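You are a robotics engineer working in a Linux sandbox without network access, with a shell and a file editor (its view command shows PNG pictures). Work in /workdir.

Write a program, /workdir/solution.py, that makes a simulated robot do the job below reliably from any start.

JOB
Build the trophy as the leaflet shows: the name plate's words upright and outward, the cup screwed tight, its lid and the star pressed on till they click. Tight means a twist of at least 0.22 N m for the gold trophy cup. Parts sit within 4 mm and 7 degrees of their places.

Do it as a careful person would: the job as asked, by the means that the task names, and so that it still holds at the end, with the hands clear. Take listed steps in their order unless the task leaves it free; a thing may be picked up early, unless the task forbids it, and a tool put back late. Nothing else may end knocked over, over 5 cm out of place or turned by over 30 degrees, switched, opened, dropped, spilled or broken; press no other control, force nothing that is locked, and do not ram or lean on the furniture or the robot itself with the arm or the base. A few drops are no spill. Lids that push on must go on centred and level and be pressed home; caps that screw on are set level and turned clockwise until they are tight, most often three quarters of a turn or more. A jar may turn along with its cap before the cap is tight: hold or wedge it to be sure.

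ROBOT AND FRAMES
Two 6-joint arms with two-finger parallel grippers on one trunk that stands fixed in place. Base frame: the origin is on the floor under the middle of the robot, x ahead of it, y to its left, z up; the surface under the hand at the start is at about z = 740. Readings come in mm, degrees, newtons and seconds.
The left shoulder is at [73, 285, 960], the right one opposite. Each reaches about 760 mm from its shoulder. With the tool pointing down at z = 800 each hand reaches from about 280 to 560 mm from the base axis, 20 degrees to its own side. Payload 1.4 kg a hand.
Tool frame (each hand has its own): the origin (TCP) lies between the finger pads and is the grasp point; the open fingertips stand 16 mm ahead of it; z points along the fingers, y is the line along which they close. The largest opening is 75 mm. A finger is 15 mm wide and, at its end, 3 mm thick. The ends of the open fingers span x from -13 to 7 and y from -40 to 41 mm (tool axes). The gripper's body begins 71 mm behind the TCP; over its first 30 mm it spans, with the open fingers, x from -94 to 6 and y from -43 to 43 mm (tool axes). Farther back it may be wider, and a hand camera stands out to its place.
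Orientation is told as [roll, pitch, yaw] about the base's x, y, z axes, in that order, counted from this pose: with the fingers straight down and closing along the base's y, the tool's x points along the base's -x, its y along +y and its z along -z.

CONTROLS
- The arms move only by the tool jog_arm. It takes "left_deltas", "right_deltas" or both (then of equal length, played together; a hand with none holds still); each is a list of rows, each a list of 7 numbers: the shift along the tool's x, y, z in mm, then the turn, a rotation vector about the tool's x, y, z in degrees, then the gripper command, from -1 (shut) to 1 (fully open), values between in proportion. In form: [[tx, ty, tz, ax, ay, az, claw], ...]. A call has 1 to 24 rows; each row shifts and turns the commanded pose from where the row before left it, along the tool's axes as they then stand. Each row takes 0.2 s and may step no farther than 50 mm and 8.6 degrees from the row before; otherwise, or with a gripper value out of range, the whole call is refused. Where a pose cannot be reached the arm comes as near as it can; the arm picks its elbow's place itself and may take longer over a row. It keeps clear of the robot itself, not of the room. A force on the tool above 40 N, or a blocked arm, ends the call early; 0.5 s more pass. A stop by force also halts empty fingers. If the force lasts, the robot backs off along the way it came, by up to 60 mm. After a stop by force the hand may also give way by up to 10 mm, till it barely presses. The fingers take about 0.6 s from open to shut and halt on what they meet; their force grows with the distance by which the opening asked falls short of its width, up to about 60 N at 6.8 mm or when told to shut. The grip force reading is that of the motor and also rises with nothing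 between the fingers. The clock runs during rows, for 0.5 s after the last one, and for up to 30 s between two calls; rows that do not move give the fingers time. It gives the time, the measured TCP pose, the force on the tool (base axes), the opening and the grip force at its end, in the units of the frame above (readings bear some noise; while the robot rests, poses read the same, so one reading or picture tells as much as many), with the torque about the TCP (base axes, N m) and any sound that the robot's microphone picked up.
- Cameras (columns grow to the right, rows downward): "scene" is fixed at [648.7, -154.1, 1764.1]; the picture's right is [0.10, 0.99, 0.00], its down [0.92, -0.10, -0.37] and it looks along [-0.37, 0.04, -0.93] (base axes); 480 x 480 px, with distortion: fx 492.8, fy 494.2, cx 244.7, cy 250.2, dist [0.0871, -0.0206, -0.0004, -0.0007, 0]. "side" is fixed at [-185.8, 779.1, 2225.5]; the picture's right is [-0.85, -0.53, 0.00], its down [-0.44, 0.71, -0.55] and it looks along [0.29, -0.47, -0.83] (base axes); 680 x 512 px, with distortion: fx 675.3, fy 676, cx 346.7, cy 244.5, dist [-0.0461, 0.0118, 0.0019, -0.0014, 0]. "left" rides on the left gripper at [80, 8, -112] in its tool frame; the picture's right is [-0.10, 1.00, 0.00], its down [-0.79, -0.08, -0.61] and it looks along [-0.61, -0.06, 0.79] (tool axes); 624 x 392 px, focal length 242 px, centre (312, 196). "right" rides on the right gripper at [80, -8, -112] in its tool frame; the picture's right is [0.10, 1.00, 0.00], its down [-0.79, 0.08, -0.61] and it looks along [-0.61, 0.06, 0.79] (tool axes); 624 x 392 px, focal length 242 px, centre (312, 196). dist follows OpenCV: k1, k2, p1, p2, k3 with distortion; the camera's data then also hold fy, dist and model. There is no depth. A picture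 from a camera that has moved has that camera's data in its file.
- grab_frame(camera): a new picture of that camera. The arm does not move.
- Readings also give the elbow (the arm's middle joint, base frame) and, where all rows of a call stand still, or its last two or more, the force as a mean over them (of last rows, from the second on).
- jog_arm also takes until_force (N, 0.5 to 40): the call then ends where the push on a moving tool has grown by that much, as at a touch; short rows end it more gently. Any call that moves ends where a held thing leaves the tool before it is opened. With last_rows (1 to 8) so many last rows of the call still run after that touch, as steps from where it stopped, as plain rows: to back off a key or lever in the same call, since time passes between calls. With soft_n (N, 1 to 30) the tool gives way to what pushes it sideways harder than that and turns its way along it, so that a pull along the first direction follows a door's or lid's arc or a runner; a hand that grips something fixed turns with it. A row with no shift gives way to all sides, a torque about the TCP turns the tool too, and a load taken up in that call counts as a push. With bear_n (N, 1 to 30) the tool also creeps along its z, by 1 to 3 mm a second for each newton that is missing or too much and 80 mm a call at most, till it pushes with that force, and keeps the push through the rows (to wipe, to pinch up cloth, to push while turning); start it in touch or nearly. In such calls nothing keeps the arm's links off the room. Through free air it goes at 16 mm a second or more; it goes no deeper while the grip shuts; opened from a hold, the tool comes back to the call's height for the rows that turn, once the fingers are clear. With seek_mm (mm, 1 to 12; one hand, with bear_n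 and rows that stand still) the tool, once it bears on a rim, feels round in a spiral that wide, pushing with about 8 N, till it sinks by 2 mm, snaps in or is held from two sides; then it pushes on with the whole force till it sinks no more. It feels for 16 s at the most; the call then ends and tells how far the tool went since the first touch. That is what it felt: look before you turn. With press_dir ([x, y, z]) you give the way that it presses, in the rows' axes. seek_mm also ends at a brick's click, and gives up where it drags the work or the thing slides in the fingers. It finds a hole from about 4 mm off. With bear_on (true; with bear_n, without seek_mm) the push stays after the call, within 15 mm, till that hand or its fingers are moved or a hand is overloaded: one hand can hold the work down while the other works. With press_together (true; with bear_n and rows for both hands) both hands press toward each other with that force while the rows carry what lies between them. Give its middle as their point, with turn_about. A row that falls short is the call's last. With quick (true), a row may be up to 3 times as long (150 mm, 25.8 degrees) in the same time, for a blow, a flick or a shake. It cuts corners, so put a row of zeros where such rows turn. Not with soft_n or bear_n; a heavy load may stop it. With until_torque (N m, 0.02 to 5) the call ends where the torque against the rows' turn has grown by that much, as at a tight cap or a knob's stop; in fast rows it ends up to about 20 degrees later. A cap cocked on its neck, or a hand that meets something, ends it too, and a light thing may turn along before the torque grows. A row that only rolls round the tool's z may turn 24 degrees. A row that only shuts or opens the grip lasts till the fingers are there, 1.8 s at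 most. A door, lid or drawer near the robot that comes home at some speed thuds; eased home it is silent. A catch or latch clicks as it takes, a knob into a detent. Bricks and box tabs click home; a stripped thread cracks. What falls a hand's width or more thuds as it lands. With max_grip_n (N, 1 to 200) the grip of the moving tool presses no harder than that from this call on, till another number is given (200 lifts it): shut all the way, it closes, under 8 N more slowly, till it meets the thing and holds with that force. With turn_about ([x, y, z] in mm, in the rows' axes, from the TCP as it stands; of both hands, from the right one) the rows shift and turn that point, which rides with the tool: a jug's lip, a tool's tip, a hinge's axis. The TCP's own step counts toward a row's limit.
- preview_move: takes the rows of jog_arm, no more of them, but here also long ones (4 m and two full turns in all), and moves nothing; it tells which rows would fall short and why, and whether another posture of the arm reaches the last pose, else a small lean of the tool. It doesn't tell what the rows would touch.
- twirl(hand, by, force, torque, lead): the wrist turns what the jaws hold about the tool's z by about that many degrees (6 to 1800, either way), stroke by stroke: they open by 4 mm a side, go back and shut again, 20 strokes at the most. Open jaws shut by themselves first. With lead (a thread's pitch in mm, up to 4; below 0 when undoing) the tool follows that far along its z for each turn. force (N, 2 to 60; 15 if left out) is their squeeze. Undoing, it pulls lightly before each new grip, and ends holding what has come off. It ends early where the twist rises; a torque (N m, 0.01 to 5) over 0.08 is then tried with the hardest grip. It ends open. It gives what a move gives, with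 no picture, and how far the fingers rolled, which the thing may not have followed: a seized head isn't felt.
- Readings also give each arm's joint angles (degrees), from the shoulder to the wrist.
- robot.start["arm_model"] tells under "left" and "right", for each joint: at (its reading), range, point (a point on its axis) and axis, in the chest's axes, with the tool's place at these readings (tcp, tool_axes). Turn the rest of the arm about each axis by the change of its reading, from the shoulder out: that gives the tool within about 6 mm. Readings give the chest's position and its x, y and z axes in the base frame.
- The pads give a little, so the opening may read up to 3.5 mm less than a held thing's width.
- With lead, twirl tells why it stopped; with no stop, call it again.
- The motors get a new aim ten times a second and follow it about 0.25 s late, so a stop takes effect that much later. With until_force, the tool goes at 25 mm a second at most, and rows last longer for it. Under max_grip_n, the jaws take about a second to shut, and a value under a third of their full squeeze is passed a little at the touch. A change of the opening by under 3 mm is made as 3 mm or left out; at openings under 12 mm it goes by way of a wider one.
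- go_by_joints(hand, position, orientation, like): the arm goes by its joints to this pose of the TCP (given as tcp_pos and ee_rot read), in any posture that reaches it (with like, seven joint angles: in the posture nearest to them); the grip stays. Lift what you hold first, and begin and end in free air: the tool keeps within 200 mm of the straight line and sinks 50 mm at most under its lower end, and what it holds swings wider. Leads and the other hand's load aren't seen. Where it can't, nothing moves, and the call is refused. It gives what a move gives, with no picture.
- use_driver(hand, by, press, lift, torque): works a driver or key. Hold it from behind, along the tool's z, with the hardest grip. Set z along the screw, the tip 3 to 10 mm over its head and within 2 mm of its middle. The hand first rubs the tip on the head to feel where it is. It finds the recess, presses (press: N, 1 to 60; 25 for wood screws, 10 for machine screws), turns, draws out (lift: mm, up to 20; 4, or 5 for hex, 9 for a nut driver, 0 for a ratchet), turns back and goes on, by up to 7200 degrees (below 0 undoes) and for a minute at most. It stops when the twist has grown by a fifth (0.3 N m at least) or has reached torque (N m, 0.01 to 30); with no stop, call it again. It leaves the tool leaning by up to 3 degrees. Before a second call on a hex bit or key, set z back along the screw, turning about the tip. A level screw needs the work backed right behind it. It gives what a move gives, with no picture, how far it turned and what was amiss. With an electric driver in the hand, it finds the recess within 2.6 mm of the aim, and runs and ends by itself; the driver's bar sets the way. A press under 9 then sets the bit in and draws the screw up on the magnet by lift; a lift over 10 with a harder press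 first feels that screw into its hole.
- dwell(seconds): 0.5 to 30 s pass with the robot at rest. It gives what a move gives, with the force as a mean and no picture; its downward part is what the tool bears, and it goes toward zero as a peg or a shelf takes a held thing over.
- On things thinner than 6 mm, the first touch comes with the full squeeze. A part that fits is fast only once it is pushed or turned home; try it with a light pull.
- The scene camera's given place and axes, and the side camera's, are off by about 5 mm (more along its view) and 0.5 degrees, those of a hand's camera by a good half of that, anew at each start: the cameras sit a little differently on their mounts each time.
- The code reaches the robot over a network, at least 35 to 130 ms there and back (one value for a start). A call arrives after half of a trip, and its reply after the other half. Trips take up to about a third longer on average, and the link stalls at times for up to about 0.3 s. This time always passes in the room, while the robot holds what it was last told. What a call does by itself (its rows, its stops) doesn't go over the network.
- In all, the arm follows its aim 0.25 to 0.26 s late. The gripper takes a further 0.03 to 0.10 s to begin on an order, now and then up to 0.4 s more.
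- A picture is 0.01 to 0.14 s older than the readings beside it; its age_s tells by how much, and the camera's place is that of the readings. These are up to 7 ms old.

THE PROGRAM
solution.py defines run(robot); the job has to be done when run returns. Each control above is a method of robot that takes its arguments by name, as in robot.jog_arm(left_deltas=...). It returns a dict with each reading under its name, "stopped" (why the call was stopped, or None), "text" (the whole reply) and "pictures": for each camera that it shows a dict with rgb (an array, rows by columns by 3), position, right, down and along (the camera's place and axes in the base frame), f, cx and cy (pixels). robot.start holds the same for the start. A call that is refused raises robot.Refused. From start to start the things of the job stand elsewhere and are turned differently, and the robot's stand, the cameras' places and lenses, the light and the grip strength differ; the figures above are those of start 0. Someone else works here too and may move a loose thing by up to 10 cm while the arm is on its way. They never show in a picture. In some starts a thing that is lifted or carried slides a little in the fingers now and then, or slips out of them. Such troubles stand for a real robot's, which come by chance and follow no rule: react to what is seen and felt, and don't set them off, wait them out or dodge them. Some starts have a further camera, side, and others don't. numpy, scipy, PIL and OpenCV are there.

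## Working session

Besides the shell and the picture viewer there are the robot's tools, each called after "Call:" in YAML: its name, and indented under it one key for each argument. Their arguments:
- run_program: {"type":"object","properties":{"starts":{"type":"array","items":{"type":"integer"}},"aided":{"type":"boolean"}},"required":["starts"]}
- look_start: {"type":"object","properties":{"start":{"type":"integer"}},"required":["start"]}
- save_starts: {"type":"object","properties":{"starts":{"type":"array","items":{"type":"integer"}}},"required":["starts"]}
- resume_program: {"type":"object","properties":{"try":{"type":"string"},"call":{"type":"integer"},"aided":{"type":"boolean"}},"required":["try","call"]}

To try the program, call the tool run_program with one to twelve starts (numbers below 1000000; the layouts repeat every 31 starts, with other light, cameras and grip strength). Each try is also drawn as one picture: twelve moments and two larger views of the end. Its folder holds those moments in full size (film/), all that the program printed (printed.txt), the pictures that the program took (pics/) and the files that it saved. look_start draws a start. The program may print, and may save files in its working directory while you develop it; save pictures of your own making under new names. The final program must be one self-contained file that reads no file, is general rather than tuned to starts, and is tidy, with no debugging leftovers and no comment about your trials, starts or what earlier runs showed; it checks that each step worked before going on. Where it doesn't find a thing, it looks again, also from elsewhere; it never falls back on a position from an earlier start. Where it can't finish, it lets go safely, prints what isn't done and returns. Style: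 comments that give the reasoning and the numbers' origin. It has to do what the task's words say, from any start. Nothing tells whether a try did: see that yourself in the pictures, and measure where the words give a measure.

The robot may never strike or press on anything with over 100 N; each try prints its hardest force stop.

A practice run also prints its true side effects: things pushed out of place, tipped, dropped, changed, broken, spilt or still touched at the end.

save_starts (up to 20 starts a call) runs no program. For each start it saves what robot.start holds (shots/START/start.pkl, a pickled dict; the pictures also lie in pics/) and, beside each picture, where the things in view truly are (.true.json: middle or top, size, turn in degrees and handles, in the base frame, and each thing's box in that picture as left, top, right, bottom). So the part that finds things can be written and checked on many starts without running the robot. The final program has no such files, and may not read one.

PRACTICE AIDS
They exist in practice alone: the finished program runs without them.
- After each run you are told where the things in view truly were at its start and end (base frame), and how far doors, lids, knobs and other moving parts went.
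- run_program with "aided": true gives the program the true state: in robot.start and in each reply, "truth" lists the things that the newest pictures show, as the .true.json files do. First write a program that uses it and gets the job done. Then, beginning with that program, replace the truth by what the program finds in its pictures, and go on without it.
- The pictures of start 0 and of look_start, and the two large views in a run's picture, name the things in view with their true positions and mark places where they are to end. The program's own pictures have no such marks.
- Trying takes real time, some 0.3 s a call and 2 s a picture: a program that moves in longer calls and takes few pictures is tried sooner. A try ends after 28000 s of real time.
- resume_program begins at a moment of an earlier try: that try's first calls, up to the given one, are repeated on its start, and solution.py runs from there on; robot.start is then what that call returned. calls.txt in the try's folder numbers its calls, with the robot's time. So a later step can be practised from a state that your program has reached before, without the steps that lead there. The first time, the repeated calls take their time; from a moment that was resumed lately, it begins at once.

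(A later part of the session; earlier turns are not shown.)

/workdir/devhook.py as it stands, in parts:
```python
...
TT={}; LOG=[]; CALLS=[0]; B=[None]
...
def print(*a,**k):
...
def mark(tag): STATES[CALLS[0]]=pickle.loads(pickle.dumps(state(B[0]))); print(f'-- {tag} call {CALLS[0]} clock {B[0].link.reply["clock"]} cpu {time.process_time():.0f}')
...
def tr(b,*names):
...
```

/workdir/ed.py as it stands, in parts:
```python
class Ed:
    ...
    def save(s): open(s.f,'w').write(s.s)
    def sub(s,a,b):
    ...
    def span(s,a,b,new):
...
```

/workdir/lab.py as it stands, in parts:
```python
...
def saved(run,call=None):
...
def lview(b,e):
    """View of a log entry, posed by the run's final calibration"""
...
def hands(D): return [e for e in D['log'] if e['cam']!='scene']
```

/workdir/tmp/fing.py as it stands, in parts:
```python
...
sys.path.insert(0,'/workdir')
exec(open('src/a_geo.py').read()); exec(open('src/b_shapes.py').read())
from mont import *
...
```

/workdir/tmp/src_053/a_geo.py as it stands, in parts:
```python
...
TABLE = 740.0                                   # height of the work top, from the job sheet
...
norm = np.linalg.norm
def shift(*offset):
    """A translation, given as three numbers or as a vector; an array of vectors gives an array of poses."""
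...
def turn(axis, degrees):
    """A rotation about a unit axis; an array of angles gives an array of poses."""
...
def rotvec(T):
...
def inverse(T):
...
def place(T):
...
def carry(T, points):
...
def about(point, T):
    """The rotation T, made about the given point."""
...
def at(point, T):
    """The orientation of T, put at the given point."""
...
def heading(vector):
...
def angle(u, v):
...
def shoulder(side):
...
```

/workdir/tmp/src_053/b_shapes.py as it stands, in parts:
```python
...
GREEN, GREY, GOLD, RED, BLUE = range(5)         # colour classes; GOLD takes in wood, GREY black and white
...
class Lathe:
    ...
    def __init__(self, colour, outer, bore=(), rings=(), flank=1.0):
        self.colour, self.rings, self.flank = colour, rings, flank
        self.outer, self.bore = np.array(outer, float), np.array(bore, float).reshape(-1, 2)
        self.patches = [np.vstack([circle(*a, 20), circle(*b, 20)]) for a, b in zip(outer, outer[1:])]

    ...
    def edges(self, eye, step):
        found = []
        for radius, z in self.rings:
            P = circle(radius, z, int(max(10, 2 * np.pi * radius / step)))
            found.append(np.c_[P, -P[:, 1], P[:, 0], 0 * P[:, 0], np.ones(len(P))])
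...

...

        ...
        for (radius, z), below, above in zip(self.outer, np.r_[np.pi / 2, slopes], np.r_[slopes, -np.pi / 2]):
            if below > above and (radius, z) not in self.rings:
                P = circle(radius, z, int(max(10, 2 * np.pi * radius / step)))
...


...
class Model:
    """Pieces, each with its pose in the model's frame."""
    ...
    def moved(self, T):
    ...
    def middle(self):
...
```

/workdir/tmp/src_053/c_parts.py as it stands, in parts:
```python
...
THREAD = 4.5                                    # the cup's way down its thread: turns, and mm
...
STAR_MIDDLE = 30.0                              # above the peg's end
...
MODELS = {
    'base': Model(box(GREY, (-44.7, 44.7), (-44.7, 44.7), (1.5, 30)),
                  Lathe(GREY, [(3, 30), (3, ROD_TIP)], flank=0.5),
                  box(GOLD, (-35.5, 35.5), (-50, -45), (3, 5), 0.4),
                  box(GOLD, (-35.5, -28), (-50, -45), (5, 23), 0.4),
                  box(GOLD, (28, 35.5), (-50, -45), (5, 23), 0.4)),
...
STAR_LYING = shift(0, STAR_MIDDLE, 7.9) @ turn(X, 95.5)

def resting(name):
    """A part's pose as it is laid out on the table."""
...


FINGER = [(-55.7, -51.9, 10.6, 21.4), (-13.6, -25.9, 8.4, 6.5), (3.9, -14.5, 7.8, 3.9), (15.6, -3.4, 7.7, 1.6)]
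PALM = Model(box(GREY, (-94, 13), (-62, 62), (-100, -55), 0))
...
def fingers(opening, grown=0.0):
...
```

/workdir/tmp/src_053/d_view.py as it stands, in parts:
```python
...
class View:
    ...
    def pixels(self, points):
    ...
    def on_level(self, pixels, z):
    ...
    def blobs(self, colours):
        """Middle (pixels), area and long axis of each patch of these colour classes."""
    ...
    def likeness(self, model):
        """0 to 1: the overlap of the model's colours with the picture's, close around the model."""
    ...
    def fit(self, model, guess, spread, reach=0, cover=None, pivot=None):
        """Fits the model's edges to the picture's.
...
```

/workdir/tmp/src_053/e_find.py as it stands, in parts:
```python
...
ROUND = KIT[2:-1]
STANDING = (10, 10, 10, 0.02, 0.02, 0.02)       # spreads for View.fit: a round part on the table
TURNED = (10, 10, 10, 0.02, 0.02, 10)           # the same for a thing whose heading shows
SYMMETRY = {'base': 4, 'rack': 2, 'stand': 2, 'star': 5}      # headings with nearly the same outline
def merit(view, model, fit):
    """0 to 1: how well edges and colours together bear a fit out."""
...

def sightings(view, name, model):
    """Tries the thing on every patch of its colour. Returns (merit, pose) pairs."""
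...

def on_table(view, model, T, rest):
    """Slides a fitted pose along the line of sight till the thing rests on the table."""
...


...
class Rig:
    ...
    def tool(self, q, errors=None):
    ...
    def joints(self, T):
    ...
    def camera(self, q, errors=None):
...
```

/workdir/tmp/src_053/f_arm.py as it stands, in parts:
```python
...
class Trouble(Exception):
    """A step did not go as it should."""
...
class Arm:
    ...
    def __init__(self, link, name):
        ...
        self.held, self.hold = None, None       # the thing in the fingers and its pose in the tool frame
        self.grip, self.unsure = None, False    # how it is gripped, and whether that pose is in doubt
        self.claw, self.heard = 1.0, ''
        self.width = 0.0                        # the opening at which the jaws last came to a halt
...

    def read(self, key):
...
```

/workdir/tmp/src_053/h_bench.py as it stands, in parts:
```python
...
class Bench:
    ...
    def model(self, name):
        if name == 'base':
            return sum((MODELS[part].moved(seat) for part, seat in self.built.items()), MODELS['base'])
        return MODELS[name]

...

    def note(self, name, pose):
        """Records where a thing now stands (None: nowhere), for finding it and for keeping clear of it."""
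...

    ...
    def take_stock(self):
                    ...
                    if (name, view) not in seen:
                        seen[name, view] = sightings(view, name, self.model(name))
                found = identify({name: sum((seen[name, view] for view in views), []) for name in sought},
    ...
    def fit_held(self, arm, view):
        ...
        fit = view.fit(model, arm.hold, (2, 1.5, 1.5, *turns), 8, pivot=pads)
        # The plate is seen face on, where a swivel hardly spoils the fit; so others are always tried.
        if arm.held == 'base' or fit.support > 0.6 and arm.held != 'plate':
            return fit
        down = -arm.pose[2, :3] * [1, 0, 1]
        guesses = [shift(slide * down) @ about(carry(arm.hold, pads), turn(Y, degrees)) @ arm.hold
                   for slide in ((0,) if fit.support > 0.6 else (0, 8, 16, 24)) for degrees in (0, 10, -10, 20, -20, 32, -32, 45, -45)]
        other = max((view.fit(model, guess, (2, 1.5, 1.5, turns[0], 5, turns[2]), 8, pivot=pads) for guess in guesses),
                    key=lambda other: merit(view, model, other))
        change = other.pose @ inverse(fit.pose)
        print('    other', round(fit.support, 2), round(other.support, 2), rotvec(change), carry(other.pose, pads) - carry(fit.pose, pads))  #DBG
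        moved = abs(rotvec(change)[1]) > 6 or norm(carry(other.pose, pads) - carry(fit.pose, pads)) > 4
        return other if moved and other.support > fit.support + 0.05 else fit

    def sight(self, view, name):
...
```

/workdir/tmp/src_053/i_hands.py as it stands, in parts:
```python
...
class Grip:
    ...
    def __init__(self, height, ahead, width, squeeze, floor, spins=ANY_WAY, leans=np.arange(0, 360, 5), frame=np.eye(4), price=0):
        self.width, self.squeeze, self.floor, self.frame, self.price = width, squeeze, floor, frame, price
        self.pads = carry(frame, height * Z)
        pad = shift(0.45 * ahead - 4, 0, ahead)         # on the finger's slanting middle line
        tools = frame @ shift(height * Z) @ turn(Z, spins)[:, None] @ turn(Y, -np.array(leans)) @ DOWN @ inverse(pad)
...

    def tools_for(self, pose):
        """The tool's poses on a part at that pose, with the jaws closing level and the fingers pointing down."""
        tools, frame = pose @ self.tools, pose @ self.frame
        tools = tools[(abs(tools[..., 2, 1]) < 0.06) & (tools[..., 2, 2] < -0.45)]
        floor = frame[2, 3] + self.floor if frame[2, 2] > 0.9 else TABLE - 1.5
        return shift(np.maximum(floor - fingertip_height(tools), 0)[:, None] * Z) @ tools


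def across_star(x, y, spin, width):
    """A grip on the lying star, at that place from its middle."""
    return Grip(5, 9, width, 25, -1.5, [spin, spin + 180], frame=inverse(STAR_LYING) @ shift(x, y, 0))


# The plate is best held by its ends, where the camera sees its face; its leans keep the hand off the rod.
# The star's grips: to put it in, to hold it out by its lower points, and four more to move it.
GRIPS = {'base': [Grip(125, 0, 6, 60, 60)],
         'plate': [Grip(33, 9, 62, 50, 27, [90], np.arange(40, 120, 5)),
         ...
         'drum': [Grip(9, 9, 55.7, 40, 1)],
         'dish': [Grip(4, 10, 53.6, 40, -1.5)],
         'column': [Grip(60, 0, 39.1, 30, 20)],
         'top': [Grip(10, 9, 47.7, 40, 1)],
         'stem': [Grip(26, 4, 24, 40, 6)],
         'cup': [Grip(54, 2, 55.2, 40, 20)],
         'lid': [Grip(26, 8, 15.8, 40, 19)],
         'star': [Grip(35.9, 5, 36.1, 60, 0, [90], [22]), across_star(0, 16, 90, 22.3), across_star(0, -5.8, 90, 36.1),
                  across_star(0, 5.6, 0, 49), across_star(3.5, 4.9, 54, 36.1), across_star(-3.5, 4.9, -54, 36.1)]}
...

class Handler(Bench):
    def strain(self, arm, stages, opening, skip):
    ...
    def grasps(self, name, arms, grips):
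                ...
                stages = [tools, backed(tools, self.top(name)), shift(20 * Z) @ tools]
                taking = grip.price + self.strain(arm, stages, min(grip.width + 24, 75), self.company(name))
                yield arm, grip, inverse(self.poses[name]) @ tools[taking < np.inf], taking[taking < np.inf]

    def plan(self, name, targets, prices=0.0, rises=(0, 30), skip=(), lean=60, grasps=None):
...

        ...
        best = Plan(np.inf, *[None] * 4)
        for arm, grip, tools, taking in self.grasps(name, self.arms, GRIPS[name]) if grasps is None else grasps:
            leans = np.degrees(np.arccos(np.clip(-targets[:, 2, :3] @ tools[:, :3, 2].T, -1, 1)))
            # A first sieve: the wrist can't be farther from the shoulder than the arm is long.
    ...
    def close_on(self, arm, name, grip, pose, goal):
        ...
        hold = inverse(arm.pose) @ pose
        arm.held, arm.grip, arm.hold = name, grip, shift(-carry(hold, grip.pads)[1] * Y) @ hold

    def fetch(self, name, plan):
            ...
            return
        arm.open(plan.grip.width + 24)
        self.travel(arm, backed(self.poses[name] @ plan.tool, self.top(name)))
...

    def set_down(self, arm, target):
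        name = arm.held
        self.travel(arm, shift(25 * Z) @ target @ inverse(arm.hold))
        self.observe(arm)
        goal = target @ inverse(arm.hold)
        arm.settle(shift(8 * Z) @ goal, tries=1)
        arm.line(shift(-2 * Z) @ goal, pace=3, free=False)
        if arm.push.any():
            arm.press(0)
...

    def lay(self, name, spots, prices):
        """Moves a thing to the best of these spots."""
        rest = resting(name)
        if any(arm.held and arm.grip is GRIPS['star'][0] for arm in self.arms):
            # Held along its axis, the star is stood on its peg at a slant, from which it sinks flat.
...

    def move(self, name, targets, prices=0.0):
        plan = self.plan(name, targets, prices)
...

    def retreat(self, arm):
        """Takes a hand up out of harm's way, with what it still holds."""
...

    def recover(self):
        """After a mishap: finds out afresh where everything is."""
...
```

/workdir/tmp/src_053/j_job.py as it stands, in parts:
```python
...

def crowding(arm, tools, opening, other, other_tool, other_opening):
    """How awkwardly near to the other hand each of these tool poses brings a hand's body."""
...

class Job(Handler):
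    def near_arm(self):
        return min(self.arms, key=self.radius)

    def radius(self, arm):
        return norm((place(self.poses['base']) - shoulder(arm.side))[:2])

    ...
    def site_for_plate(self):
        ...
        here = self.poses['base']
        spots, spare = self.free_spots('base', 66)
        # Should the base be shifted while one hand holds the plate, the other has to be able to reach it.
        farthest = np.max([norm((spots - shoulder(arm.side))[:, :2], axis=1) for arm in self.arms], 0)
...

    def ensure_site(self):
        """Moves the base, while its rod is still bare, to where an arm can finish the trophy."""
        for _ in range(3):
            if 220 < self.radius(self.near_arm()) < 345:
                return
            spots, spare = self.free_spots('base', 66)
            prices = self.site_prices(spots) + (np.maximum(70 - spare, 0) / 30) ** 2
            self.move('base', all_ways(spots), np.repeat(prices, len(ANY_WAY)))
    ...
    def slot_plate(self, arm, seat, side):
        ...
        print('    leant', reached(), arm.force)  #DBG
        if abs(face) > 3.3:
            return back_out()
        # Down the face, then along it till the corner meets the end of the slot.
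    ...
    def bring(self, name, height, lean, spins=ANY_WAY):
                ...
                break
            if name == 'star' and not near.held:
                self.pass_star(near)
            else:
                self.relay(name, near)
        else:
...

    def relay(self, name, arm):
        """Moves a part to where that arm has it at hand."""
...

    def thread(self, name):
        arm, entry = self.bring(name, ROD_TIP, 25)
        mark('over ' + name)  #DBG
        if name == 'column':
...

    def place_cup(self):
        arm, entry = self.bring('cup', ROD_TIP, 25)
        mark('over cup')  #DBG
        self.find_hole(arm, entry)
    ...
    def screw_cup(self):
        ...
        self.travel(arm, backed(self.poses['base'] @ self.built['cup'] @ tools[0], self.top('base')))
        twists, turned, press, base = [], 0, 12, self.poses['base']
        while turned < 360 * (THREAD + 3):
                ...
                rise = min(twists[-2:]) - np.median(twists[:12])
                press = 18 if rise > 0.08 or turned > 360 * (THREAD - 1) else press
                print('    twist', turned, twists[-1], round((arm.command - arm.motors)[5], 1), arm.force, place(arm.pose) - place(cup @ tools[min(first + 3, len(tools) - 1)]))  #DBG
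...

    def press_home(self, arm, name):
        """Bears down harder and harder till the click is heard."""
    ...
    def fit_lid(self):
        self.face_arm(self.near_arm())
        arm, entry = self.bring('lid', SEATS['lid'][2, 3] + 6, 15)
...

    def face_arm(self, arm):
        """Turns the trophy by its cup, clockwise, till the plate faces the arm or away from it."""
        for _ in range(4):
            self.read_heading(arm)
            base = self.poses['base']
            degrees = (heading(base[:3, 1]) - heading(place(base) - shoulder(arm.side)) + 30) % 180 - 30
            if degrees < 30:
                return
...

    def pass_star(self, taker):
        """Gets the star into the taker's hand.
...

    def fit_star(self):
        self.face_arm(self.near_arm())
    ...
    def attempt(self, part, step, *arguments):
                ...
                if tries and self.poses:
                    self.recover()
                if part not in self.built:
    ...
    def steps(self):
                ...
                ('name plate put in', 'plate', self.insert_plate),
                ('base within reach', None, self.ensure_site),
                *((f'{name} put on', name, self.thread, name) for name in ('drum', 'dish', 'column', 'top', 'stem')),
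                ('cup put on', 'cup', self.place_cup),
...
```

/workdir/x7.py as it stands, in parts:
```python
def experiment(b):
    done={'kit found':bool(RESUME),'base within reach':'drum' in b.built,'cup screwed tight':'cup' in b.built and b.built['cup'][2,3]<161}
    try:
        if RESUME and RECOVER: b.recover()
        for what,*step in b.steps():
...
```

```bash
cd /workdir; python tmp/w16.py; cat runs/053_start28/printed.txt | head -20; sed -n 1,12p runs/053_start28/calls.txt
```

```text
041_start0 False [615]+20 star ; [759]+105 star
046_start3 True [673]+43 star [570, -158, 746] y-120 t95
046_start4 True [512]+4 lid [337, 6, 755] y5 t0
047_start3 False [715]+75 star [490, 46, 746] y-145 t95 ; [780]+12 star [487, -147, 746] y66 t95
048_start10 True [662]+13 star [373, 12, 746] y161 t95 ; [730]+11 star [390, 33, 754] y-34 t72
048_start11 True [672]+43 star [259, -318, 746] y104 t95 ; [750]+11 star [502, -425, 746] y-90 t95 ; [851]+11 star [503, -418, 746] y120 t95
048_start12 True [1102]+893 column
048_start15 True [927]+13 star [497, -403, 746] y47 t95 ; [989]+11 star [507, -410, 746] y-69 t95 ; [1209]+11 star [493, -403, 746] y-138 t94 ; [1271]+11 star [499, -402, 746] y93 t95
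048_start7 True [1094]+11 star [398, -585, 746] y85 t95 ; [1581]+4 star [389, -367, 746] y96 t95
051_start25 True [70]+4 base [422, 42, 824] y113 t0
051_start26 True [190]+4 drum [324, -4, 749] y-180 t0 ; [297]+4 column [578, 104, 760] y68 t90
051_start7 True [69]+4 base [412, -78, 824] y-147 t0 ; [109]+4 base [337, -90, 824] y-157 t0 ; [332]+4 top [504, -250, 748] y-157 t0
36
Done: kit found.
Done: name plate put in.
Done: base within reach.
Done: drum put on.
Done: dish put on.
Mishap: the column does not go in.
Done: column put on.
Done: top put on.
Done: stem put on.
Done: cup put on.
Done: cup screwed tight.
Mishap: there is no way to move the lid.
Done: lid pressed on.
Done: star pressed on.
1 1.3 s go_by_joints
2 2.3 s jog_arm
3 3.0 s go_by_joints
4 4.0 s jog_arm
5 7.2 s jog_arm
6 10.8 s jog_arm
7 10.9 s grab_frame
8 15.0 s jog_arm
9 15.1 s grab_frame
10 17.5 s jog_arm
11 17.6 s grab_frame
12 20.6 s jog_arm
```

```bash
cd /workdir; python sh.py 051_start13 520 720 'twist|Mishap|stock' base,cup | cut -c1-110 | awk 'NR<=50 || NR%4==0' | head -80
```

```text
520 twist 990 0.06 0.2 [-0.4 3.5 8.6] [-0.6 1.6 -1.9]
521 twist 1020 0.07 0.7 [2.1 1.7 12.4] [-1 0.7 -1.6]
522 twist 1050 0.08 0.6 [2.3 1.1 11.7] [-0.7 -0.1 -1.7]
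523 twist 1080 0.05 0.3 [3.1 0.4 12.8] [-1.1 -0.2 -1.2]
534 twist 1110 0.02 0.6 [-2.5 1.6 8.9] [-0.9 -0.1 -1.6]
535 twist 1140 0.02 0.5 [-3 1.7 9.8] [-1.6 1.4 -1.9]
536 twist 1170 0.06 0.4 [-0.6 2.3 11.2] [-1.5 2.4 -1.9]
537 twist 1200 0.04 0.7 [1.9 2.3 10.6] [-1.7 2.2 -1.7]
538 twist 1230 0.05 0.7 [4.1 0.7 11.5] [-1.5 1.9 -1.9]
539 twist 1260 0.02 0.3 [3.6 1.5 11.4] [-0.3 1.4 -2.2]
550 twist 1290 0.07 0.9 [-2.2 0.9 10.4] [-0.9 -0.7 -1.8]
551 twist 1320 0.1 0.9 [-1.2 1 16.9] [-2.2 1.3 -3]
552 twist 1350 0.05 0.5 [-2 1.4 15.1] [-2.5 2.3 -2.9]
553 twist 1380 0.0 0.6 [2.8 1.6 16.1] [-1.8 3.5 -3]
554 twist 1410 0.04 0.5 [3.2 1.8 17.1] [-0.7 3.4 -3.2]
555 twist 1440 0.04 0.6 [4.1 1.2 15.4] [0.8 2 -3.5]
566 twist 1470 0.1 1.1 [-3.1 0.3 15.4] [1.1 -1.1 -2]
567 twist 1500 0.1 1.2 [-2.4 3.4 15.3] [-0.1 0.4 -2.4]
568 twist 1530 0.11 1.4 [-1.6 3 14.7] [1.7 2 -3.1]
569 twist 1560 0.14 1.5 [0.8 2.8 15.8] [1.9 2.2 -3.2]
570 twist 1590 0.14 2.4 [0.6 0.8 16.4] [3.6 -8.2 -3.6]
571 twist 1620 0.16 1.8 [3.3 -2.4 18.7] [0.1 -14.8 -2.6]
576 Mishap: the base is not where it was.
577 truth base [412, -418, 833] y147 t10 cup [414, -403, 936] y-158 t10
589 stock ['base'] {}
596 stock ['base'] {}
605 stock ['base'] {}
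614 stock ['base'] {'base': array([ 407.4, -438.4, 740. ])}
624 twist 30 0.27 2.1 [-2.8 0 10.5] [0.2 0.3 -1.3]
625 twist 60 0.26 2.2 [-1.6 0 11.6] [4.3 0.5 -2]
626 twist 90 0.46 3.8 [1 -1.1 13.4] [3.8 -4.3 -2.2]
636 twist 120 0.31 3.4 [-0.5 -2.5 11.6] [3.2 -4.2 -2.7]
637 twist 150 0.37 3.5 [0.1 -1 11] [2.4 -2.7 -2.6]
638 twist 180 0.47 3.9 [2.8 -2 14.5] [1.5 -4.2 -2.5]
648 twist 210 0.32 3.1 [0.8 0.1 10.7] [4.6 0.6 -2]
649 twist 240 0.38 3.2 [-0.1 -0.4 11.2] [3 -1.7 -1.9]
650 twist 270 0.42 3.9 [0.3 -0.7 14] [1.6 -3.6 -2]
659 twist 300 0.36 3.1 [-1.3 -0.2 10] [6.3 0.3 -2]
660 twist 330 0.33 3.2 [-1 0.4 9.6] [2.8 -2.8 -1.8]
661 twist 360 0.36 3.7 [1.9 -1.3 15.6] [0.6 -4 -2.3]
671 twist 390 0.36 2.6 [0.4 0.7 12.5] [7.2 2.2 -2.4]
672 twist 420 0.42 3.4 [-1.3 -0.2 9.8] [5.2 -1.5 -2.4]
673 twist 450 0.49 3.6 [0.2 -0.3 11.1] [2.9 -3.5 -2.6]
683 twist 480 0.35 3.1 [0.2 0.7 9.9] [2.6 2.2 -2.8]
684 twist 510 0.46 3.1 [-1.3 1.1 9.8] [1.6 0.3 -3]
685 twist 540 0.48 3.3 [-2.7 2.5 8.8] [0.9 -0.2 -3.1]
695 twist 570 0.65 4.2 [-2 1.4 16] [5.6 0.8 -3.3]
696 twist 600 0.61 4.2 [-3.8 0 16] [3.4 -2.4 -3.5]
697 twist 630 0.75 5.0 [-0.1 -0.2 17.2] [2.1 -4.2 -3.2]
707 twist 660 0.6 4.3 [-2.4 2.8 15.9] [5.3 1.4 -4.2]
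709 twist 720 0.68 4.7 [-1.5 1.6 16.3] [2 -2.7 -4.3]
```

```bash
cd /workdir; cat > tmp/e1.py <<'EOF'
import sys; sys.path.insert(0,'/workdir')
from ed import Ed
h=Ed('h_bench.py')
h.span("        # The plate is seen face on, where a swivel hardly","        change = other.pose", '''        if arm.held == 'base' or fit.support > 0.6 and arm.held != 'plate':
            return fit
        # The plate is seen face on, where a swivel hardly spoils the fit; a round part's outline
        # looks much the same at a mirrored tilt, so a swivel is only believed if all else fails.
        slides = (0,) if fit.support > 0.6 else (0, 8, 16, 24)
        swivels = (0,) if fit.support > 0.45 and arm.held in ROUND else (0, 10, -10, 20, -20, 32, -32, 45, -45)
        down = -arm.pose[2, :3] * [1, 0, 1]
        guesses = [shift(slide * down) @ about(carry(arm.hold, pads), turn(Y, degrees)) @ arm.hold
                   for slide in slides for degrees in swivels]
        other = max((view.fit(model, guess, (2, 1.5, 1.5, turns[0], 5, turns[2]), 8, pivot=pads) for guess in guesses),
                    key=lambda other: merit(view, model, other) - norm(rotvec(other.pose @ inverse(arm.hold))) / 1000)
''')
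f=Ed('f_arm.py')
f.sub("""        self.grip, self.unsure = None, False    # how it is gripped, and whether that pose is in doubt
""","""        self.grip, self.first_hold = None, None     # how it was gripped, and its pose then
        self.unsure = False                     # whether its present pose is in doubt
""")
i=Ed('i_hands.py')
i.sub("""        arm.held, arm.grip, arm.hold = name, grip, shift(-carry(hold, grip.pads)[1] * Y) @ hold
""","""        arm.held, arm.grip = name, grip
        arm.hold = arm.first_hold = shift(-carry(hold, grip.pads)[1] * Y) @ hold
""")
i.span("    def set_down(","        arm.settle(shift(8 * Z) @ goal",'''    def set_down(self, arm, target):
        name, goal = arm.held, target @ inverse(arm.hold)
        self.travel(arm, shift(25 * Z) @ goal)
        self.observe(arm)
        # If the thing has shifted in the fingers, the table will turn it back; only its height matters.
        planned, lowest = (carry(pose, self.model(name).points)[:, 2].min() for pose in (target, goal @ arm.hold))
        goal = shift((planned - lowest) * Z) @ goal
''')
i.span("    def recover(",None,'''    def recover(self, again):
        """After a mishap: finds out afresh where everything is. If it isn't the first, a held part is taken anew."""
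        for arm in self.arms:
            self.retreat(arm)
        self.take_stock()
        for arm in self.arms:
            if arm.held not in (None, 'plate') and (arm.unsure or again):
                arm.hold = arm.first_hold
                self.put_away(arm)
            arm.unsure = False
''')
i.sub("GRIPS = {'base': [Grip(125, 0, 6, 60, 60)],","GRIPS = {'base': [*(Grip(125, 0, 6, 60, floor) for floor in (62, 134, 162)), Grip(214, 2, 55.2, 60, 180, leans=[-15, 0, 15])],")
i.sub("# The plate is best held","# The base is carried by what is still bare of its rod, and at last by the cup.\n# The plate is best held")
i.sub("""        for arm, grip, tools, taking in self.grasps(name, self.arms, GRIPS[name]) if grasps is None else grasps:
""","""        grips = [GRIPS[name][len(set(self.built) & {'column', 'stem', 'cup'})]] if name == 'base' else GRIPS[name]
        for arm, grip, tools, taking in self.grasps(name, self.arms, grips) if grasps is None else grasps:
""")
j=Ed('j_job.py')
j.sub("""class Job(Handler):
""","""class Job(Handler):
    def __init__(self, robot):
        super().__init__(robot)
        self.turned, self.twists = 0, []        # how far the cup has been turned, and the twists read on the way

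""")
j.span("    def ensure_site(","            spots, spare = self.free_spots('base', 66)\n            prices = self.site_prices(spots) + (np","""    def ensure_site(self):
        \"\"\"Keeps the base where an arm can finish the trophy, with room for it to wander in the screwing.\"\"\"
        slack = 35 if 'stem' in self.built else 15 * ('drum' in self.built)
        for _ in range(3):
            if 220 - slack < self.radius(self.near_arm()) < 345 + slack:
                return
""")
j.sub("        if abs(face) > 3.3:\n","        if not -2.3 < face < 3.3:\n")
j.sub("""    def thread(self, name):
        arm, entry""","""    def thread(self, name):
        self.ensure_site()
        arm, entry""")
j.sub("""    def place_cup(self):
        arm, entry""","""    def place_cup(self):
        self.ensure_site()
        arm, entry""")
j.sub("""        for _ in range(4):
            self.read_heading(arm)
""","""        for _ in range(4):
            self.ensure_site()
            arm = self.near_arm()
            self.read_heading(arm)
""")
j.sub("    def face_arm(self, arm):\n        \"\"\"Turns the trophy by its cup, clockwise, till the plate faces the arm or away from it.","    def face_arm(self):\n        \"\"\"Turns the trophy by its cup, clockwise, till the plate faces the nearer arm or away from it.")
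j.s=j.s.replace("self.face_arm(self.near_arm())","self.face_arm()"); j.save()
j.sub("                ('base within reach', None, self.ensure_site),\n","")
j.sub("self.recover()","self.recover(tries > 1)")
j.span("        twists, turned, press, base = ","    def press_home",'''        twists, base, limit = self.twists, self.poses['base'], self.turned + 360 * (THREAD + 3)
        while self.turned < limit:
            cup = self.take_cup(arm, at(place(self.locate(arm, 'base')), base), tools[0])
            for first in range(0, len(tools) - 1, 3):
                goals = cup @ tools[first:first + 4]
                arm.push = -(12 if self.turned < 360 * (THREAD - 1.5) else 18) * Z
                arm.line(*goals, pace=12, free=False)
                self.turned += 10 * (len(goals) - 1)
                twists.append(arm.read('torque')[2])
                # The first turn is loose, so it shows what the joints' friction adds to the reading.
                tight = min(twists[-2:]) - np.median(twists[:12]) > 0.3
                print('    twist', self.turned, twists[-1], round((arm.command - arm.motors)[5], 1), arm.force, place(arm.pose) - place(goals[-1]))  #DBG
                # A base that walks round one of its corners drags the hand aside, and would tip.
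                if tight or norm((place(arm.pose) - place(goals[-1]))[:2]) > 7.5:
                    break
            arm.press(0)
            arm.open(75)
            self.built['cup'] = shift(max(THREAD - self.turned / 360, 0) * Z) @ SEATS['cup']
            if tight:
                return self.let_go(arm, self.top('base'))
            arm.line(*shift((place(arm.pose) - place(goals[-1])) * [1, 1, 0]) @ cup @ tools[:first + 4][::-1], pace=15)
        raise Trouble('the cup does not come tight')

''')
EOF
python tmp/e1.py; sed -i "s/b.recover()/b.recover(RECOVER>1)/; s/'base within reach':'drum' in b.built,//" x7.py; python build.py x7.py; grep -n "press = " src/j_job.py; cat > tmp/w19.py <<'EOF'
import glob,re,numpy as np
for d in sorted(glob.glob('/workdir/runs/05[01]_start*')):
    T=[(int(m[1]),float(m[2]),np.array(m[3].split(),float)) for m in re.finditer(r'twist (\d+) (\S+) \S+ \[.*?\] \[(.*?)\]',open(d+'/dbg.txt').read())]
    if not T: continue
    base=np.median([t[1] for t in T[:12]]); up=next((t[0] for a,t in zip(T,T[1:]) if min(a[1],t[1])-base>.08),None)
    print(d[-11:],base.round(3),up,T[-1][0],[t[1] for t in T[-5:]],[round(float(np.linalg.norm(t[2][:2]))) for t in T[-8:]],max(np.linalg.norm(t[2][:2]) for t in T[:-8]).round(1))
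EOF
python tmp/w19.py
```

```text
050_start18 0.055 1560 1650 [0.14, 0.2, 0.26, 0.36, 0.42] [1, 1, 1, 0, 1, 1, 2, 2] 2.7
050_start19 0.06 1560 1710 [0.23, 0.23, 0.34, 0.7, 0.75] [1, 1, 1, 1, 7, 2, 2, 2] 3.2
050_start20 0.05 1560 1650 [0.15, 0.16, 0.24, 0.37, 0.37] [2, 1, 1, 1, 1, 0, 2, 2] 2.4
050_start21 0.06 1590 1740 [0.28, 0.28, 0.35, 0.69, 0.67] [1, 1, 2, 10, 2, 6, 9, 12] 4.9
050_start22 0.06 1560 1680 [0.22, 0.24, 0.3, 0.48, 0.57] [1, 2, 2, 3, 3, 3, 1, 4] 3.0
050_start23 0.04 1500 1500 [0.04, 0.08, 0.08, 0.4, 0.49] [1, 2, 2, 2, 2, 1, 1, 3] 2.3
050_start24 0.06 1560 1680 [0.16, 0.26, 0.36, 0.42, 0.59] [1, 2, 2, 2, 2, 3, 4, 5] 2.5
050_start25 0.06 1530 1710 [0.28, 0.24, 0.29, 0.61, 0.59] [1, 1, 1, 1, 1, 0, 1, 2] 1.6
050_start26 0.045 1590 1710 [0.16, 0.24, 0.23, 0.61, 0.66] [1, 1, 1, 4, 8, 1, 2, 2] 2.4
051_start13 0.035 1590 720 [0.61, 0.75, 0.6, 0.67, 0.68] [2, 1, 6, 4, 5, 5, 5, 3] 14.8
051_start16 0.055 1590 1680 [0.17, 0.2, 0.31, 0.38, 0.6] [2, 2, 1, 2, 2, 2, 2, 2] 2.1
051_start17 0.04 1500 1500 [0.04, 0.05, 0.11, 0.37, 0.68] [1, 1, 1, 1, 1, 1, 0, 1] 1.4
051_start21 0.07 1590 1740 [0.25, 0.29, 0.34, 0.68, 0.52] [2, 2, 6, 11, 3, 6, 10, 12] 4.3
051_start25 0.065 1560 1680 [0.2, 0.19, 0.23, 0.45, 0.73] [0, 1, 1, 1, 1, 1, 0, 0] 2.2
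/051_start7 0.04 1590 1680 [0.17, 0.19, 0.31, 0.36, 0.69] [1, 1, 1, 1, 1, 2, 2, 1] 3.2
/051_start9 0.055 1500 1530 [0.1, 0.05, 0.31, 0.61, 0.7] [2, 3, 3, 2, 2, 1, 0, 2] 2.8
```

```bash
cd /workdir; cat > tmp/e2.py <<'EOF'
import sys; sys.path.insert(0,'/workdir')
from ed import Ed
j=Ed('j_job.py')
j.sub("(THREAD - 1.5)","(THREAD - 1)")
b=Ed('b_shapes.py')
b.sub("""        found = []
        for radius, z in self.rings:
""","""        found, rings = [], [*self.rings, *self.underside * int(eye[2] < 0)]
        for radius, z in rings:
""")
b.sub("(radius, z) not in self.rings:","(radius, z) not in rings:")
b.sub("""        self.colour, self.rings, self.flank = colour, rings, flank
""","""        self.colour, self.rings, self.flank = colour, rings, flank
        self.underside = [ring for ring in (*outer[:1], *bore[:1]) if ring[1] == 0]
""")
c=Ed('c_parts.py')
c.span("def resting(name):","FINGER = ",'''# The tilts at which a part that has fallen can come to rest, by its outline. Drum and column are alike at both ends.
TILTS = {'dish': [180], 'column': [90], 'top': [180], 'stem': [99, 180], 'cup': [72, 180], 'lid': [134]}


def resting(name):
    """A part's pose as it is laid out on the table."""
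    return STAR_LYING if name == 'star' else np.eye(4)


def toppled(name):
    """A part's other poses on the table, with its middle over the origin."""
    model = MODELS[name]
    return [shift(-carry(T, model.middle)[0], 0, -carry(T, model.points)[:, 2].min()) @ T
            for T in turn(Y, np.array(TILTS.get(name, ())))]


''')
e=Ed('e_find.py')
e.span("def sightings(","def on_table(",'''def sightings(view, name, model, fallen=False):
    """Tries the thing on every patch of its colour; if it may have fallen, also toppled. Returns (merit, pose) pairs."""
    # The first piece is a thing's body; a half-built trophy is best told by its blue column.
    body = Model(model.pieces[0], *(pair for pair in model.pieces[1:] if pair[0].colour == BLUE))
    rests = [(1, resting(name))] + [(0.9, rest) for rest in toppled(name) if fallen]
    found = []
    for blob in view.blobs([body.pieces[-1][0].colour]):
        tries = [(odds * score, T) for odds, rest in rests for score, T in match(view, name, model, body, rest, *blob)]
        found += sorted(tries, key=lambda pair: -pair[0])[:1]
    return found


def match(view, name, model, body, rest, middle, area, long_axis):
    """Yields merit and pose of the thing resting on one patch of colour, unless it is quite unlike it."""
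    body = body.moved(rest)
    patch = Model(body.pieces[-1])
    spot = view.on_level(middle, TABLE + patch.middle[2]) - patch.middle * Z
    folds = SYMMETRY.get(name, 1 if abs(rest[2, 2]) > 0.99 else 2)
    yaws = np.arange(0, 360 / SYMMETRY.get(name, 1), 12) if folds > 1 else [0]
    if name in ('rack', 'stand'):
        yaws = [heading(np.subtract(*view.on_level([middle + long_axis, middle], TABLE)))]
    guesses = [shift(spot) @ turn(Z, yaw) for yaw in yaws]
    outline = cv2.convexHull(view.pixels(carry(guesses[0], patch.points)).astype(np.float32))
    if norm(spot - place(view.pose)) > 1600 or not 0.3 < area / max(cv2.contourArea(outline), 1) < 1.8:
        return
    guess = max(guesses, key=lambda T: view.likeness(body.moved(T)))
    if view.likeness(body.moved(guess)) < 0.35:
        return
    if folds == 1:
        fit = view.fit(model, guess @ rest, STANDING, 7)
    else:
        rough = view.fit(body, guess, TURNED, 7).pose
        fits = [view.fit(model, rough @ turn(Z, 360 * k / folds) @ rest, TURNED) for k in range(folds)]
        fit = max(fits, key=lambda fit: merit(view, model, fit))
    yield merit(view, model, fit), on_table(view, model, fit.pose, rest)


''')
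h=Ed('h_bench.py')
h.sub("sightings(view, name, self.model(name))","sightings(view, name, self.model(name), fallen=True)")
h.sub("""        if name == 'base':
            return sum(""","""        if name == 'base':
            return sum(""")
i=Ed('i_hands.py')
i.span("    def tools_for(","def across_star",'''    def tools_for(self, pose):
        """The tool's poses on a part at that pose, with the fingers pointing down and clear of the table."""
        tools, frame = pose @ self.tools, pose @ self.frame
        # The jaws close level, but round a part that lies on its side they may turn by 30 degrees.
        standing = frame[2, 2] > 0.9
        tools = tools[(abs(tools[..., 2, 1]) < (0.06 if abs(frame[2, 2]) > 0.9 else 0.51)) & (tools[..., 2, 2] < -0.45)]
        lowest = fingertip_height(tools) - abs(tools[..., 2, 1]) * (self.width / 2 + 12)
        return shift(np.maximum((frame[2, 3] + self.floor if standing else TABLE - 1.5) - lowest, 0)[:, None] * Z) @ tools


def by_foot(height, ahead, width):
    """A grip on a toppled part, from its side or from below, that leaves its head free for the other hand."""
    return Grip(height, ahead, width, 40, 0, np.r_[-30:31:15, 150:211:15], np.arange(65, 296, 10))


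''')
i.sub("""         'dish': [Grip(4, 10, 53.6, 40, -1.5)],
         'column': [Grip(60, 0, 39.1, 30, 20)],
         'top': [Grip(10, 9, 47.7, 40, 1)],
         'stem': [Grip(26, 4, 24, 40, 6)],
         'cup': [Grip(54, 2, 55.2, 40, 20)],
         'lid': [Grip(26, 8, 15.8, 40, 19)],
""","""         'dish': [Grip(4, 10, 53.6, 40, -1.5), by_foot(4, 9, 53.6)],
         'column': [Grip(60, 0, 39.1, 30, 20), by_foot(12, 4, 39.1)],
         'top': [Grip(10, 9, 47.7, 40, 1), by_foot(9, 9, 47.7)],
         'stem': [Grip(26, 4, 24, 40, 6), by_foot(2, 5, 32)],
         'cup': [Grip(54, 2, 55.2, 40, 20), by_foot(32, 4, 49)],
         'lid': [Grip(26, 8, 15.8, 40, 19), by_foot(7.4, 8, 56)],
""")
i.span("        rest = resting(name)\n","    def move(",'''        rests, grip = [resting(name)], next((arm.grip for arm in self.arms if arm.held == name), None)
        if grip is GRIPS['star'][0]:
            # Held along its axis, the star is stood on its peg at a slant, from which it sinks flat.
            rests = [shift(0, STAR_MIDDLE, 3) @ turn(X, 52) @ turn(Z, 180)]
        elif name in TILTS and (grip is GRIPS[name][1] or self.lies(name)):
            rests = toppled(name)
        targets = np.concatenate([all_ways(spots, rest) for rest in rests])
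        self.move(name, targets, np.tile(np.repeat(prices, len(ANY_WAY)), len(rests)))

''')
h.sub("""    def note(self, name, pose):""","""    def lies(self, name):
        return name in self.poses and self.poses[name][2, 2] < 0.9

    def note(self, name, pose):""")
j.sub("""            if name == 'star' and not near.held:
                self.pass_star(near)
            else:
""","""            if self.lies(name):
                self.hand_over(name, [near] if name == 'star' else self.arms)
            else:
""")
j.span("    def pass_star(","    def fit_star(","")
j.span("def crowding(","class Job(","")
i.sub("class Handler(Bench):",'''def crowding(arm, tools, opening, other_tool, other_opening):
    """How awkwardly near to the other hand each of these tool poses brings an arm's hand."""
    own, theirs = (S[S[:, 3] > 0] for S in (hand_spheres(arm.side, opening), hand_spheres(-arm.side, other_opening)))
    centres = carry(other_tool, theirs[:, :3])
    gap = np.array([(cdist(carry(tool, own[:, :3]), centres) - own[:, 3:] - theirs[:, 3]).min() for tool in tools])
    return np.where(gap > 25, (np.maximum(70 - gap, 0) / 15) ** 2, np.inf)


class Handler(Bench):''')
i.sub("    def retreat(self, arm):",'''    def meeting(self, name, taker, grip, holding):
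        """The easiest plan for the other hand to hold a part out, and the taker's pose on the part; or None."""
        spots = np.mgrid[280:461:60, -120:121:80, 900:1061:80].reshape(3, -1).T
        wrists = (turn(X, np.arange(-60, 61, 20))[:, None] @ turn(Z, np.arange(-90, 91, 30))).reshape(-1, 4, 4)
        tools = np.array([facing(taker.side, spot, np.arange(10, 91, 20)) for spot in spots])
        tools = (tools[..., None, :, :] @ wrists).reshape(-1, 4, 4)
        prices = self.strain(taker, [tools, tools @ shift(-70 * Z)], 60, ()) + (np.degrees(np.arccos(-tools[:, 2, 2])) / 25) ** 2
        # A round part is taken along its axis, with the jaws across those that hold it.
        takes = grip.tools if name not in ROUND else grip.tools[(grip.tools[:, 2, 2] < -0.999) & (abs(grip.tools[:, 0, 1]) > 0.999)]
        options = []
        for take, (giver, _, own, taking) in itertools.product(takes, self.grasps(name, [taker.other], [holding])):
            if len(own) and (name != 'star' or taking.min() < 4):
                grasp = giver, holding, own, taking + crowding(giver, own, holding.width, take, grip.opening)
                options.append((self.plan(name, tools[prices < 30] @ inverse(take), prices[prices < 30], (0,), lean=120, grasps=[grasp]), take))
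        return [option for option in options if option[0]]

    def hand_over(self, name, takers):
        """Gets a lying part into one of these hands, in the grip for putting it in.

        It can only be picked up from its side, but has to be put in along its axis. So the other
        hand picks it up and holds it out.
        """
        grip, holding = GRIPS[name][:2]
        for _ in range(3):
            options = [option for taker in takers for option in self.meeting(name, taker, grip, holding)]
            if options:
                break
            self.relay(name, takers[0].other)
        else:
            raise Trouble(f'the {name} cannot be held out')
        plan, take = min(options, key=lambda option: option[0].cost)
        giver, taker = plan.arm, plan.arm.other
        print('  pass', round(plan.cost, 1), place(plan.target), giver.rig.joints(plan.target @ plan.tool), taker.rig.joints(plan.target @ take))  #DBG
        self.fetch(name, plan)
        mark('fetched')  #DBG
        self.travel(giver, plan.target @ inverse(giver.hold))
        self.observe(giver)
        taker.open(grip.opening)
        pose = giver.pose @ giver.hold
        self.lost_at = place(pose)
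        self.travel(taker, pose @ take @ shift(-70 * Z))
        mark('met')  #DBG
        for back in (35, 12):
            pose = self.sight_held_out(taker, pose)
            taker.settle(pose @ take @ shift(-back * Z), tries=2)
        taker.line(pose @ take, pace=4)
        self.close_on(taker, name, grip, pose, pose @ take)
        giver.open(giver.opening + 12)
        self.withdraw(giver, giver.pose @ shift(-60 * Z))
        self.park(giver)
        giver.open(75)
        self.observe(taker)

    @staticmethod
    def sight_held_out(taker, guess):
        """The pose of the part in the other hand, from a picture of the taker's camera."""
        view, giver = taker.look(), taker.other
        hand = fingers(giver.opening, 1).moved(guess @ inverse(giver.hold))
        fit = view.fit(MODELS[giver.held], guess, (4, 4, 4, 2, 2, 2), 14, hand)
        print('    held out', round(fit.support, 2), place(inverse(guess) @ fit.pose), rotvec(inverse(guess) @ fit.pose))  #DBG
        if fit.support < 0.45:
            giver.unsure = True
            raise Trouble(f'the {giver.held} is not seen in the other hand')
        return fit.pose

    def retreat(self, arm):''')
relay=j.s[j.s.index("    def relay("):j.s.index("    def thread(")]
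j.sub(relay,"")
i.sub("    def lay(self",relay+"    def lay(self")
i.sub("""        self.pads = carry(frame, height * Z)
""","""        self.pads, self.opening = carry(frame, height * Z), min(width + 24, 75)
""")
i.s=i.s.replace("min(grip.width + 24, 75)","grip.opening").replace("arm.open(plan.grip.width + 24)","arm.open(plan.grip.opening)"); i.save()
i.sub("abs(tools[..., 2, 1]) * (self.width / 2 + 12)","abs(tools[..., 2, 1]) * self.opening / 2")
EOF
python tmp/e2.py; python build.py x7.py; cat > tmp/t20.py <<'EOF'
import sys; sys.path.insert(0,'/workdir')
import lab; from lab import *
lab.mark=lab.tr=lambda *a:None
b,D=saved('051_start26',298)
for e in hands(D):
    if 298<e['call']<345:
        v=lview(b,e); t=time.time(); s=sightings(v,'column',MODELS['column'],True)
        print(e['call'],e['cam'],[(round(m,2),carry(T,MODELS['column'].middle).round(),round(angle(T[:3,2],Z)),round(heading(T[:3,2]))) for m,T in s],round(time.time()-t,1))
b,D=saved('051_start26',131)
b.built={'plate':SEATS['plate']}
for name in TILTS:
  for rest in toppled(name):
    out=[]
    for xy,yaw in (((420,20),0),((420,20),90),((560,104),30),((560,104),110),((600,-250),200),((300,-380),300)):
        b.room.posts={}; b.note(name,shift(*xy,TABLE)@turn(Z,yaw)@rest); t=time.time()
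        o=[o for tk in b.arms for o in b.meeting(name,tk,*GRIPS[name][:2])]
        if o:
            p,take=min(o,key=lambda o:o[0].cost); out.append(f"{p.arm.name[0]}{p.cost:.1f}({angle(p.tool[:3,2],-Z):.0f};{time.time()-t:.0f}s)")
        else: out.append('none')
    print(name,round(angle(rest[:3,2],Z)),*out)
EOF
python tmp/t20.py
```

```text
309 right [(np.float64(0.59), array([569.,  84., 760.]), 90, -22)] 0.0
311 right [(np.float64(0.71), array([571.,  94., 760.]), 90, 153)] 0.1
313 right [] 0.0
316 left [(np.float64(0.72), array([574., 100., 760.]), 90, -23)] 0.1
318 left [(np.float64(0.72), array([571., 102., 760.]), 90, -22)] 0.1
320 left [(np.float64(0.73), array([576., 100., 760.]), 90, 157)] 0.1
323 right [(np.float64(0.62), array([578., 103., 760.]), 90, -36)] 0.0
325 right [(np.float64(0.71), array([581., 103., 760.]), 90, -25)] 0.1
327 right [] 0.0
330 left [(np.float64(0.71), array([566., 104., 760.]), 90, -22)] 0.1
332 left [(np.float64(0.71), array([581.,  98., 760.]), 90, -22)] 0.0
334 left [(np.float64(0.73), array([572., 102., 760.]), 90, 158)] 0.1
338 right [(np.float64(0.43), array([573., 116., 760.]), 90, -177)] 0.0
340 right [] 0.0
342 right [(np.float64(0.73), array([575., 100., 760.]), 90, 158)] 0.0
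344 right [(np.float64(0.75), array([577., 101., 760.]), 90, 157)] 0.1
dish 180 r20.6(135;1s) r21.2(135;1s) r20.8(135;1s) l21.2(135;1s) r20.7(135;1s) r22.0(145;1s)
column 90 l13.3(105;1s) r12.5(105;1s) l13.6(105;1s) r12.9(105;1s) none r13.5(105;1s)
top 180 r20.6(135;1s) r21.2(135;1s) r20.7(135;1s) l21.1(135;1s) r20.7(135;1s) r22.1(145;1s)
stem 99 l14.5(115;1s) l13.6(105;1s) l15.2(115;1s) r14.4(105;1s) r16.7(85;1s) r14.6(105;1s)
stem 180 r18.0(125;1s) r19.1(125;1s) r17.0(125;1s) r19.2(125;1s) r18.2(125;1s) r19.7(135;1s)
cup 72 l16.3(115;1s) r14.5(115;1s) r15.3(115;1s) r15.7(105;1s) none r16.1(95;1s)
cup 180 r18.3(125;1s) r19.5(125;1s) r17.2(125;1s) r19.4(125;1s) r18.5(125;1s) r22.3(135;1s)
lid 134 r17.0(125;1s) l13.3(105;1s) l17.8(125;1s) l13.2(105;1s) r12.9(95;1s) r14.2(115;1s)
```

```bash
cd /workdir; cat > tmp/e3.py <<'EOF'
import sys; sys.path.insert(0,'/workdir')
from ed import Ed
i=Ed('i_hands.py'); j=Ed('j_job.py')
i.span("    def relay(","    def lay(",'''    def relay(self, name, arms):
        """Moves a part to where these arms have it at hand."""
        spots, spare = self.free_spots(name, 32)
        radii = np.array([norm((spots - shoulder(arm.side))[:, :2], axis=1) for arm in arms])
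        self.lay(name, spots, (((radii - 400) / 50) ** 2).mean(0) + (np.maximum(80 - spare, 0) / 20) ** 2)

''')
i.sub("self.relay(name, takers[0].other)","self.relay(name, [taker.other for taker in takers])")
j.sub("self.relay(name, near)","self.relay(name, [near])")
EOF
python tmp/e3.py; cat > x10.py <<'EOF'
def topple(b,name,tilt):
    spots,spare=b.free_spots(name,32); prices=(np.maximum(130-spare,0)/20)**2+(norm(spots[:,:2]-[430,0],axis=1)/100)**2
    k=np.argsort(prices)[:60]; spots,prices=spots[k],prices[k]
    for h in (3,15,30,45,60):
        T=turn(Y,tilt); m=MODELS[name]; rest=shift(-carry(T,m.middle)[0],0,h-carry(T,m.points)[:,2].min())@T
        plan=b.plan(name,all_ways(spots,rest),np.repeat(prices,24),lean=100,grasps=b.grasps(name,b.arms,GRIPS[name][:1]))
        if plan: break
    print('topple',name,tilt,h)
    b.fetch(name,plan); arm=plan.arm; goal=plan.target@inverse(arm.hold)
    b.travel(arm,shift(25*Z)@goal); arm.line(goal); b.lost_at=place(plan.target); b.let_go(arm,TABLE+80); arm.open(75); b.park(arm)
def experiment(b):
    for name,tilt in TESTS:
        try:
            if tilt: topple(b,name,tilt)
            tr(b,name); mark('toppled '+name)
            b.recover(False); print('found',name,carry(b.poses[name],MODELS[name].middle),round(angle(b.poses[name][:3,2],Z)),'truth',TT[name]['centre'],TT[name].get('tilt'))
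            if b.lies(name):
                b.attempt(None,lambda: b.lies(name) and b.hand_over(name,b.arms)); mark('passed')
                for a in b.arms:
                    if a.held: b.attempt(None,lambda: a.held and b.put_away(a))
                tr(b,name); print('end',name,TT[name]['centre'],TT[name].get('tilt'))
        except Trouble as t:
            print('FAILED',name,t); b.stand_clear()
EOF
python build.py x10.py 051_start17 107 "TESTS=[('column',90),('stem',95),('cup',75),('lid',125),('dish',125),('top',125)]"
```

```text
(no output)
```

Call:
resume_program:
  try: "051_start17"
  call: 107
  aided: true

```text
start 17: the program ran to its end; ended at 1134 s after 562 calls; force stops 0; side effects: none; picture: runs/054_start17/film.png
truly, at the start (base frame, mm): trophy base middle [477.0, 128.0, 824.0], turned -156.0 degrees; silver name plate middle [653.0, 97.0, 763.0], turned -85.0 degrees; white marble drum middle [557.0, -145.0, 749.0], turned 118.0 degrees; gold column dish middle [647.0, -239.0, 746.0], turned -113.0 degrees; blue column middle [434.0, -69.0, 775.0], turned 155.0 degrees; silver column top middle [356.0, -50.0, 748.0], turned 136.0 degrees; gold cup stem middle [539.0, -72.0, 754.0], turned -162.0 degrees; gold trophy cup middle [343.0, -408.0, 769.0], turned 51.0 degrees; gold cup lid middle [440.0, -358.0, 755.0], turned 145.0 degrees; red star middle [323.0, 29.0, 746.0], turned -142.0 degrees; parts stand middle [656.0, 72.0, 747.0], turned -85.0 degrees
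truly, at the end (base frame, mm): 
topple column 90 3
found column [483.19  74.2  759.55] 90 truth [489.0, 72.0, 760.0] 90
end column [330.0, 137.0, 775.0] 179
topple stem 95 3
found stem [478.73  54.22 754.19] 99 truth [539.0, -72.0, 754.0] 0
end stem [539.0, -72.0, 754.0] 0
topple cup 75 3
found cup [481.35 190.21 762.52] 72 truth [343.0, -408.0, 769.0] 0
FAILED cup too many mishaps
topple lid 125 60
found lid [ 472.18 -404.76  756.1 ] 134 truth [440.0, -358.0, 755.0] 0
end lid [440.0, -358.0, 755.0] 0
topple dish 125 45
found dish [ 569.61 -399.32  746.  ] 180 truth [647.0, -239.0, 746.0] 0
end dish [647.0, -239.0, 746.0] 0
topple top 125 60
experiment>topple>fetch AttributeError("'NoneType' object has no attribute 'arm'")
```

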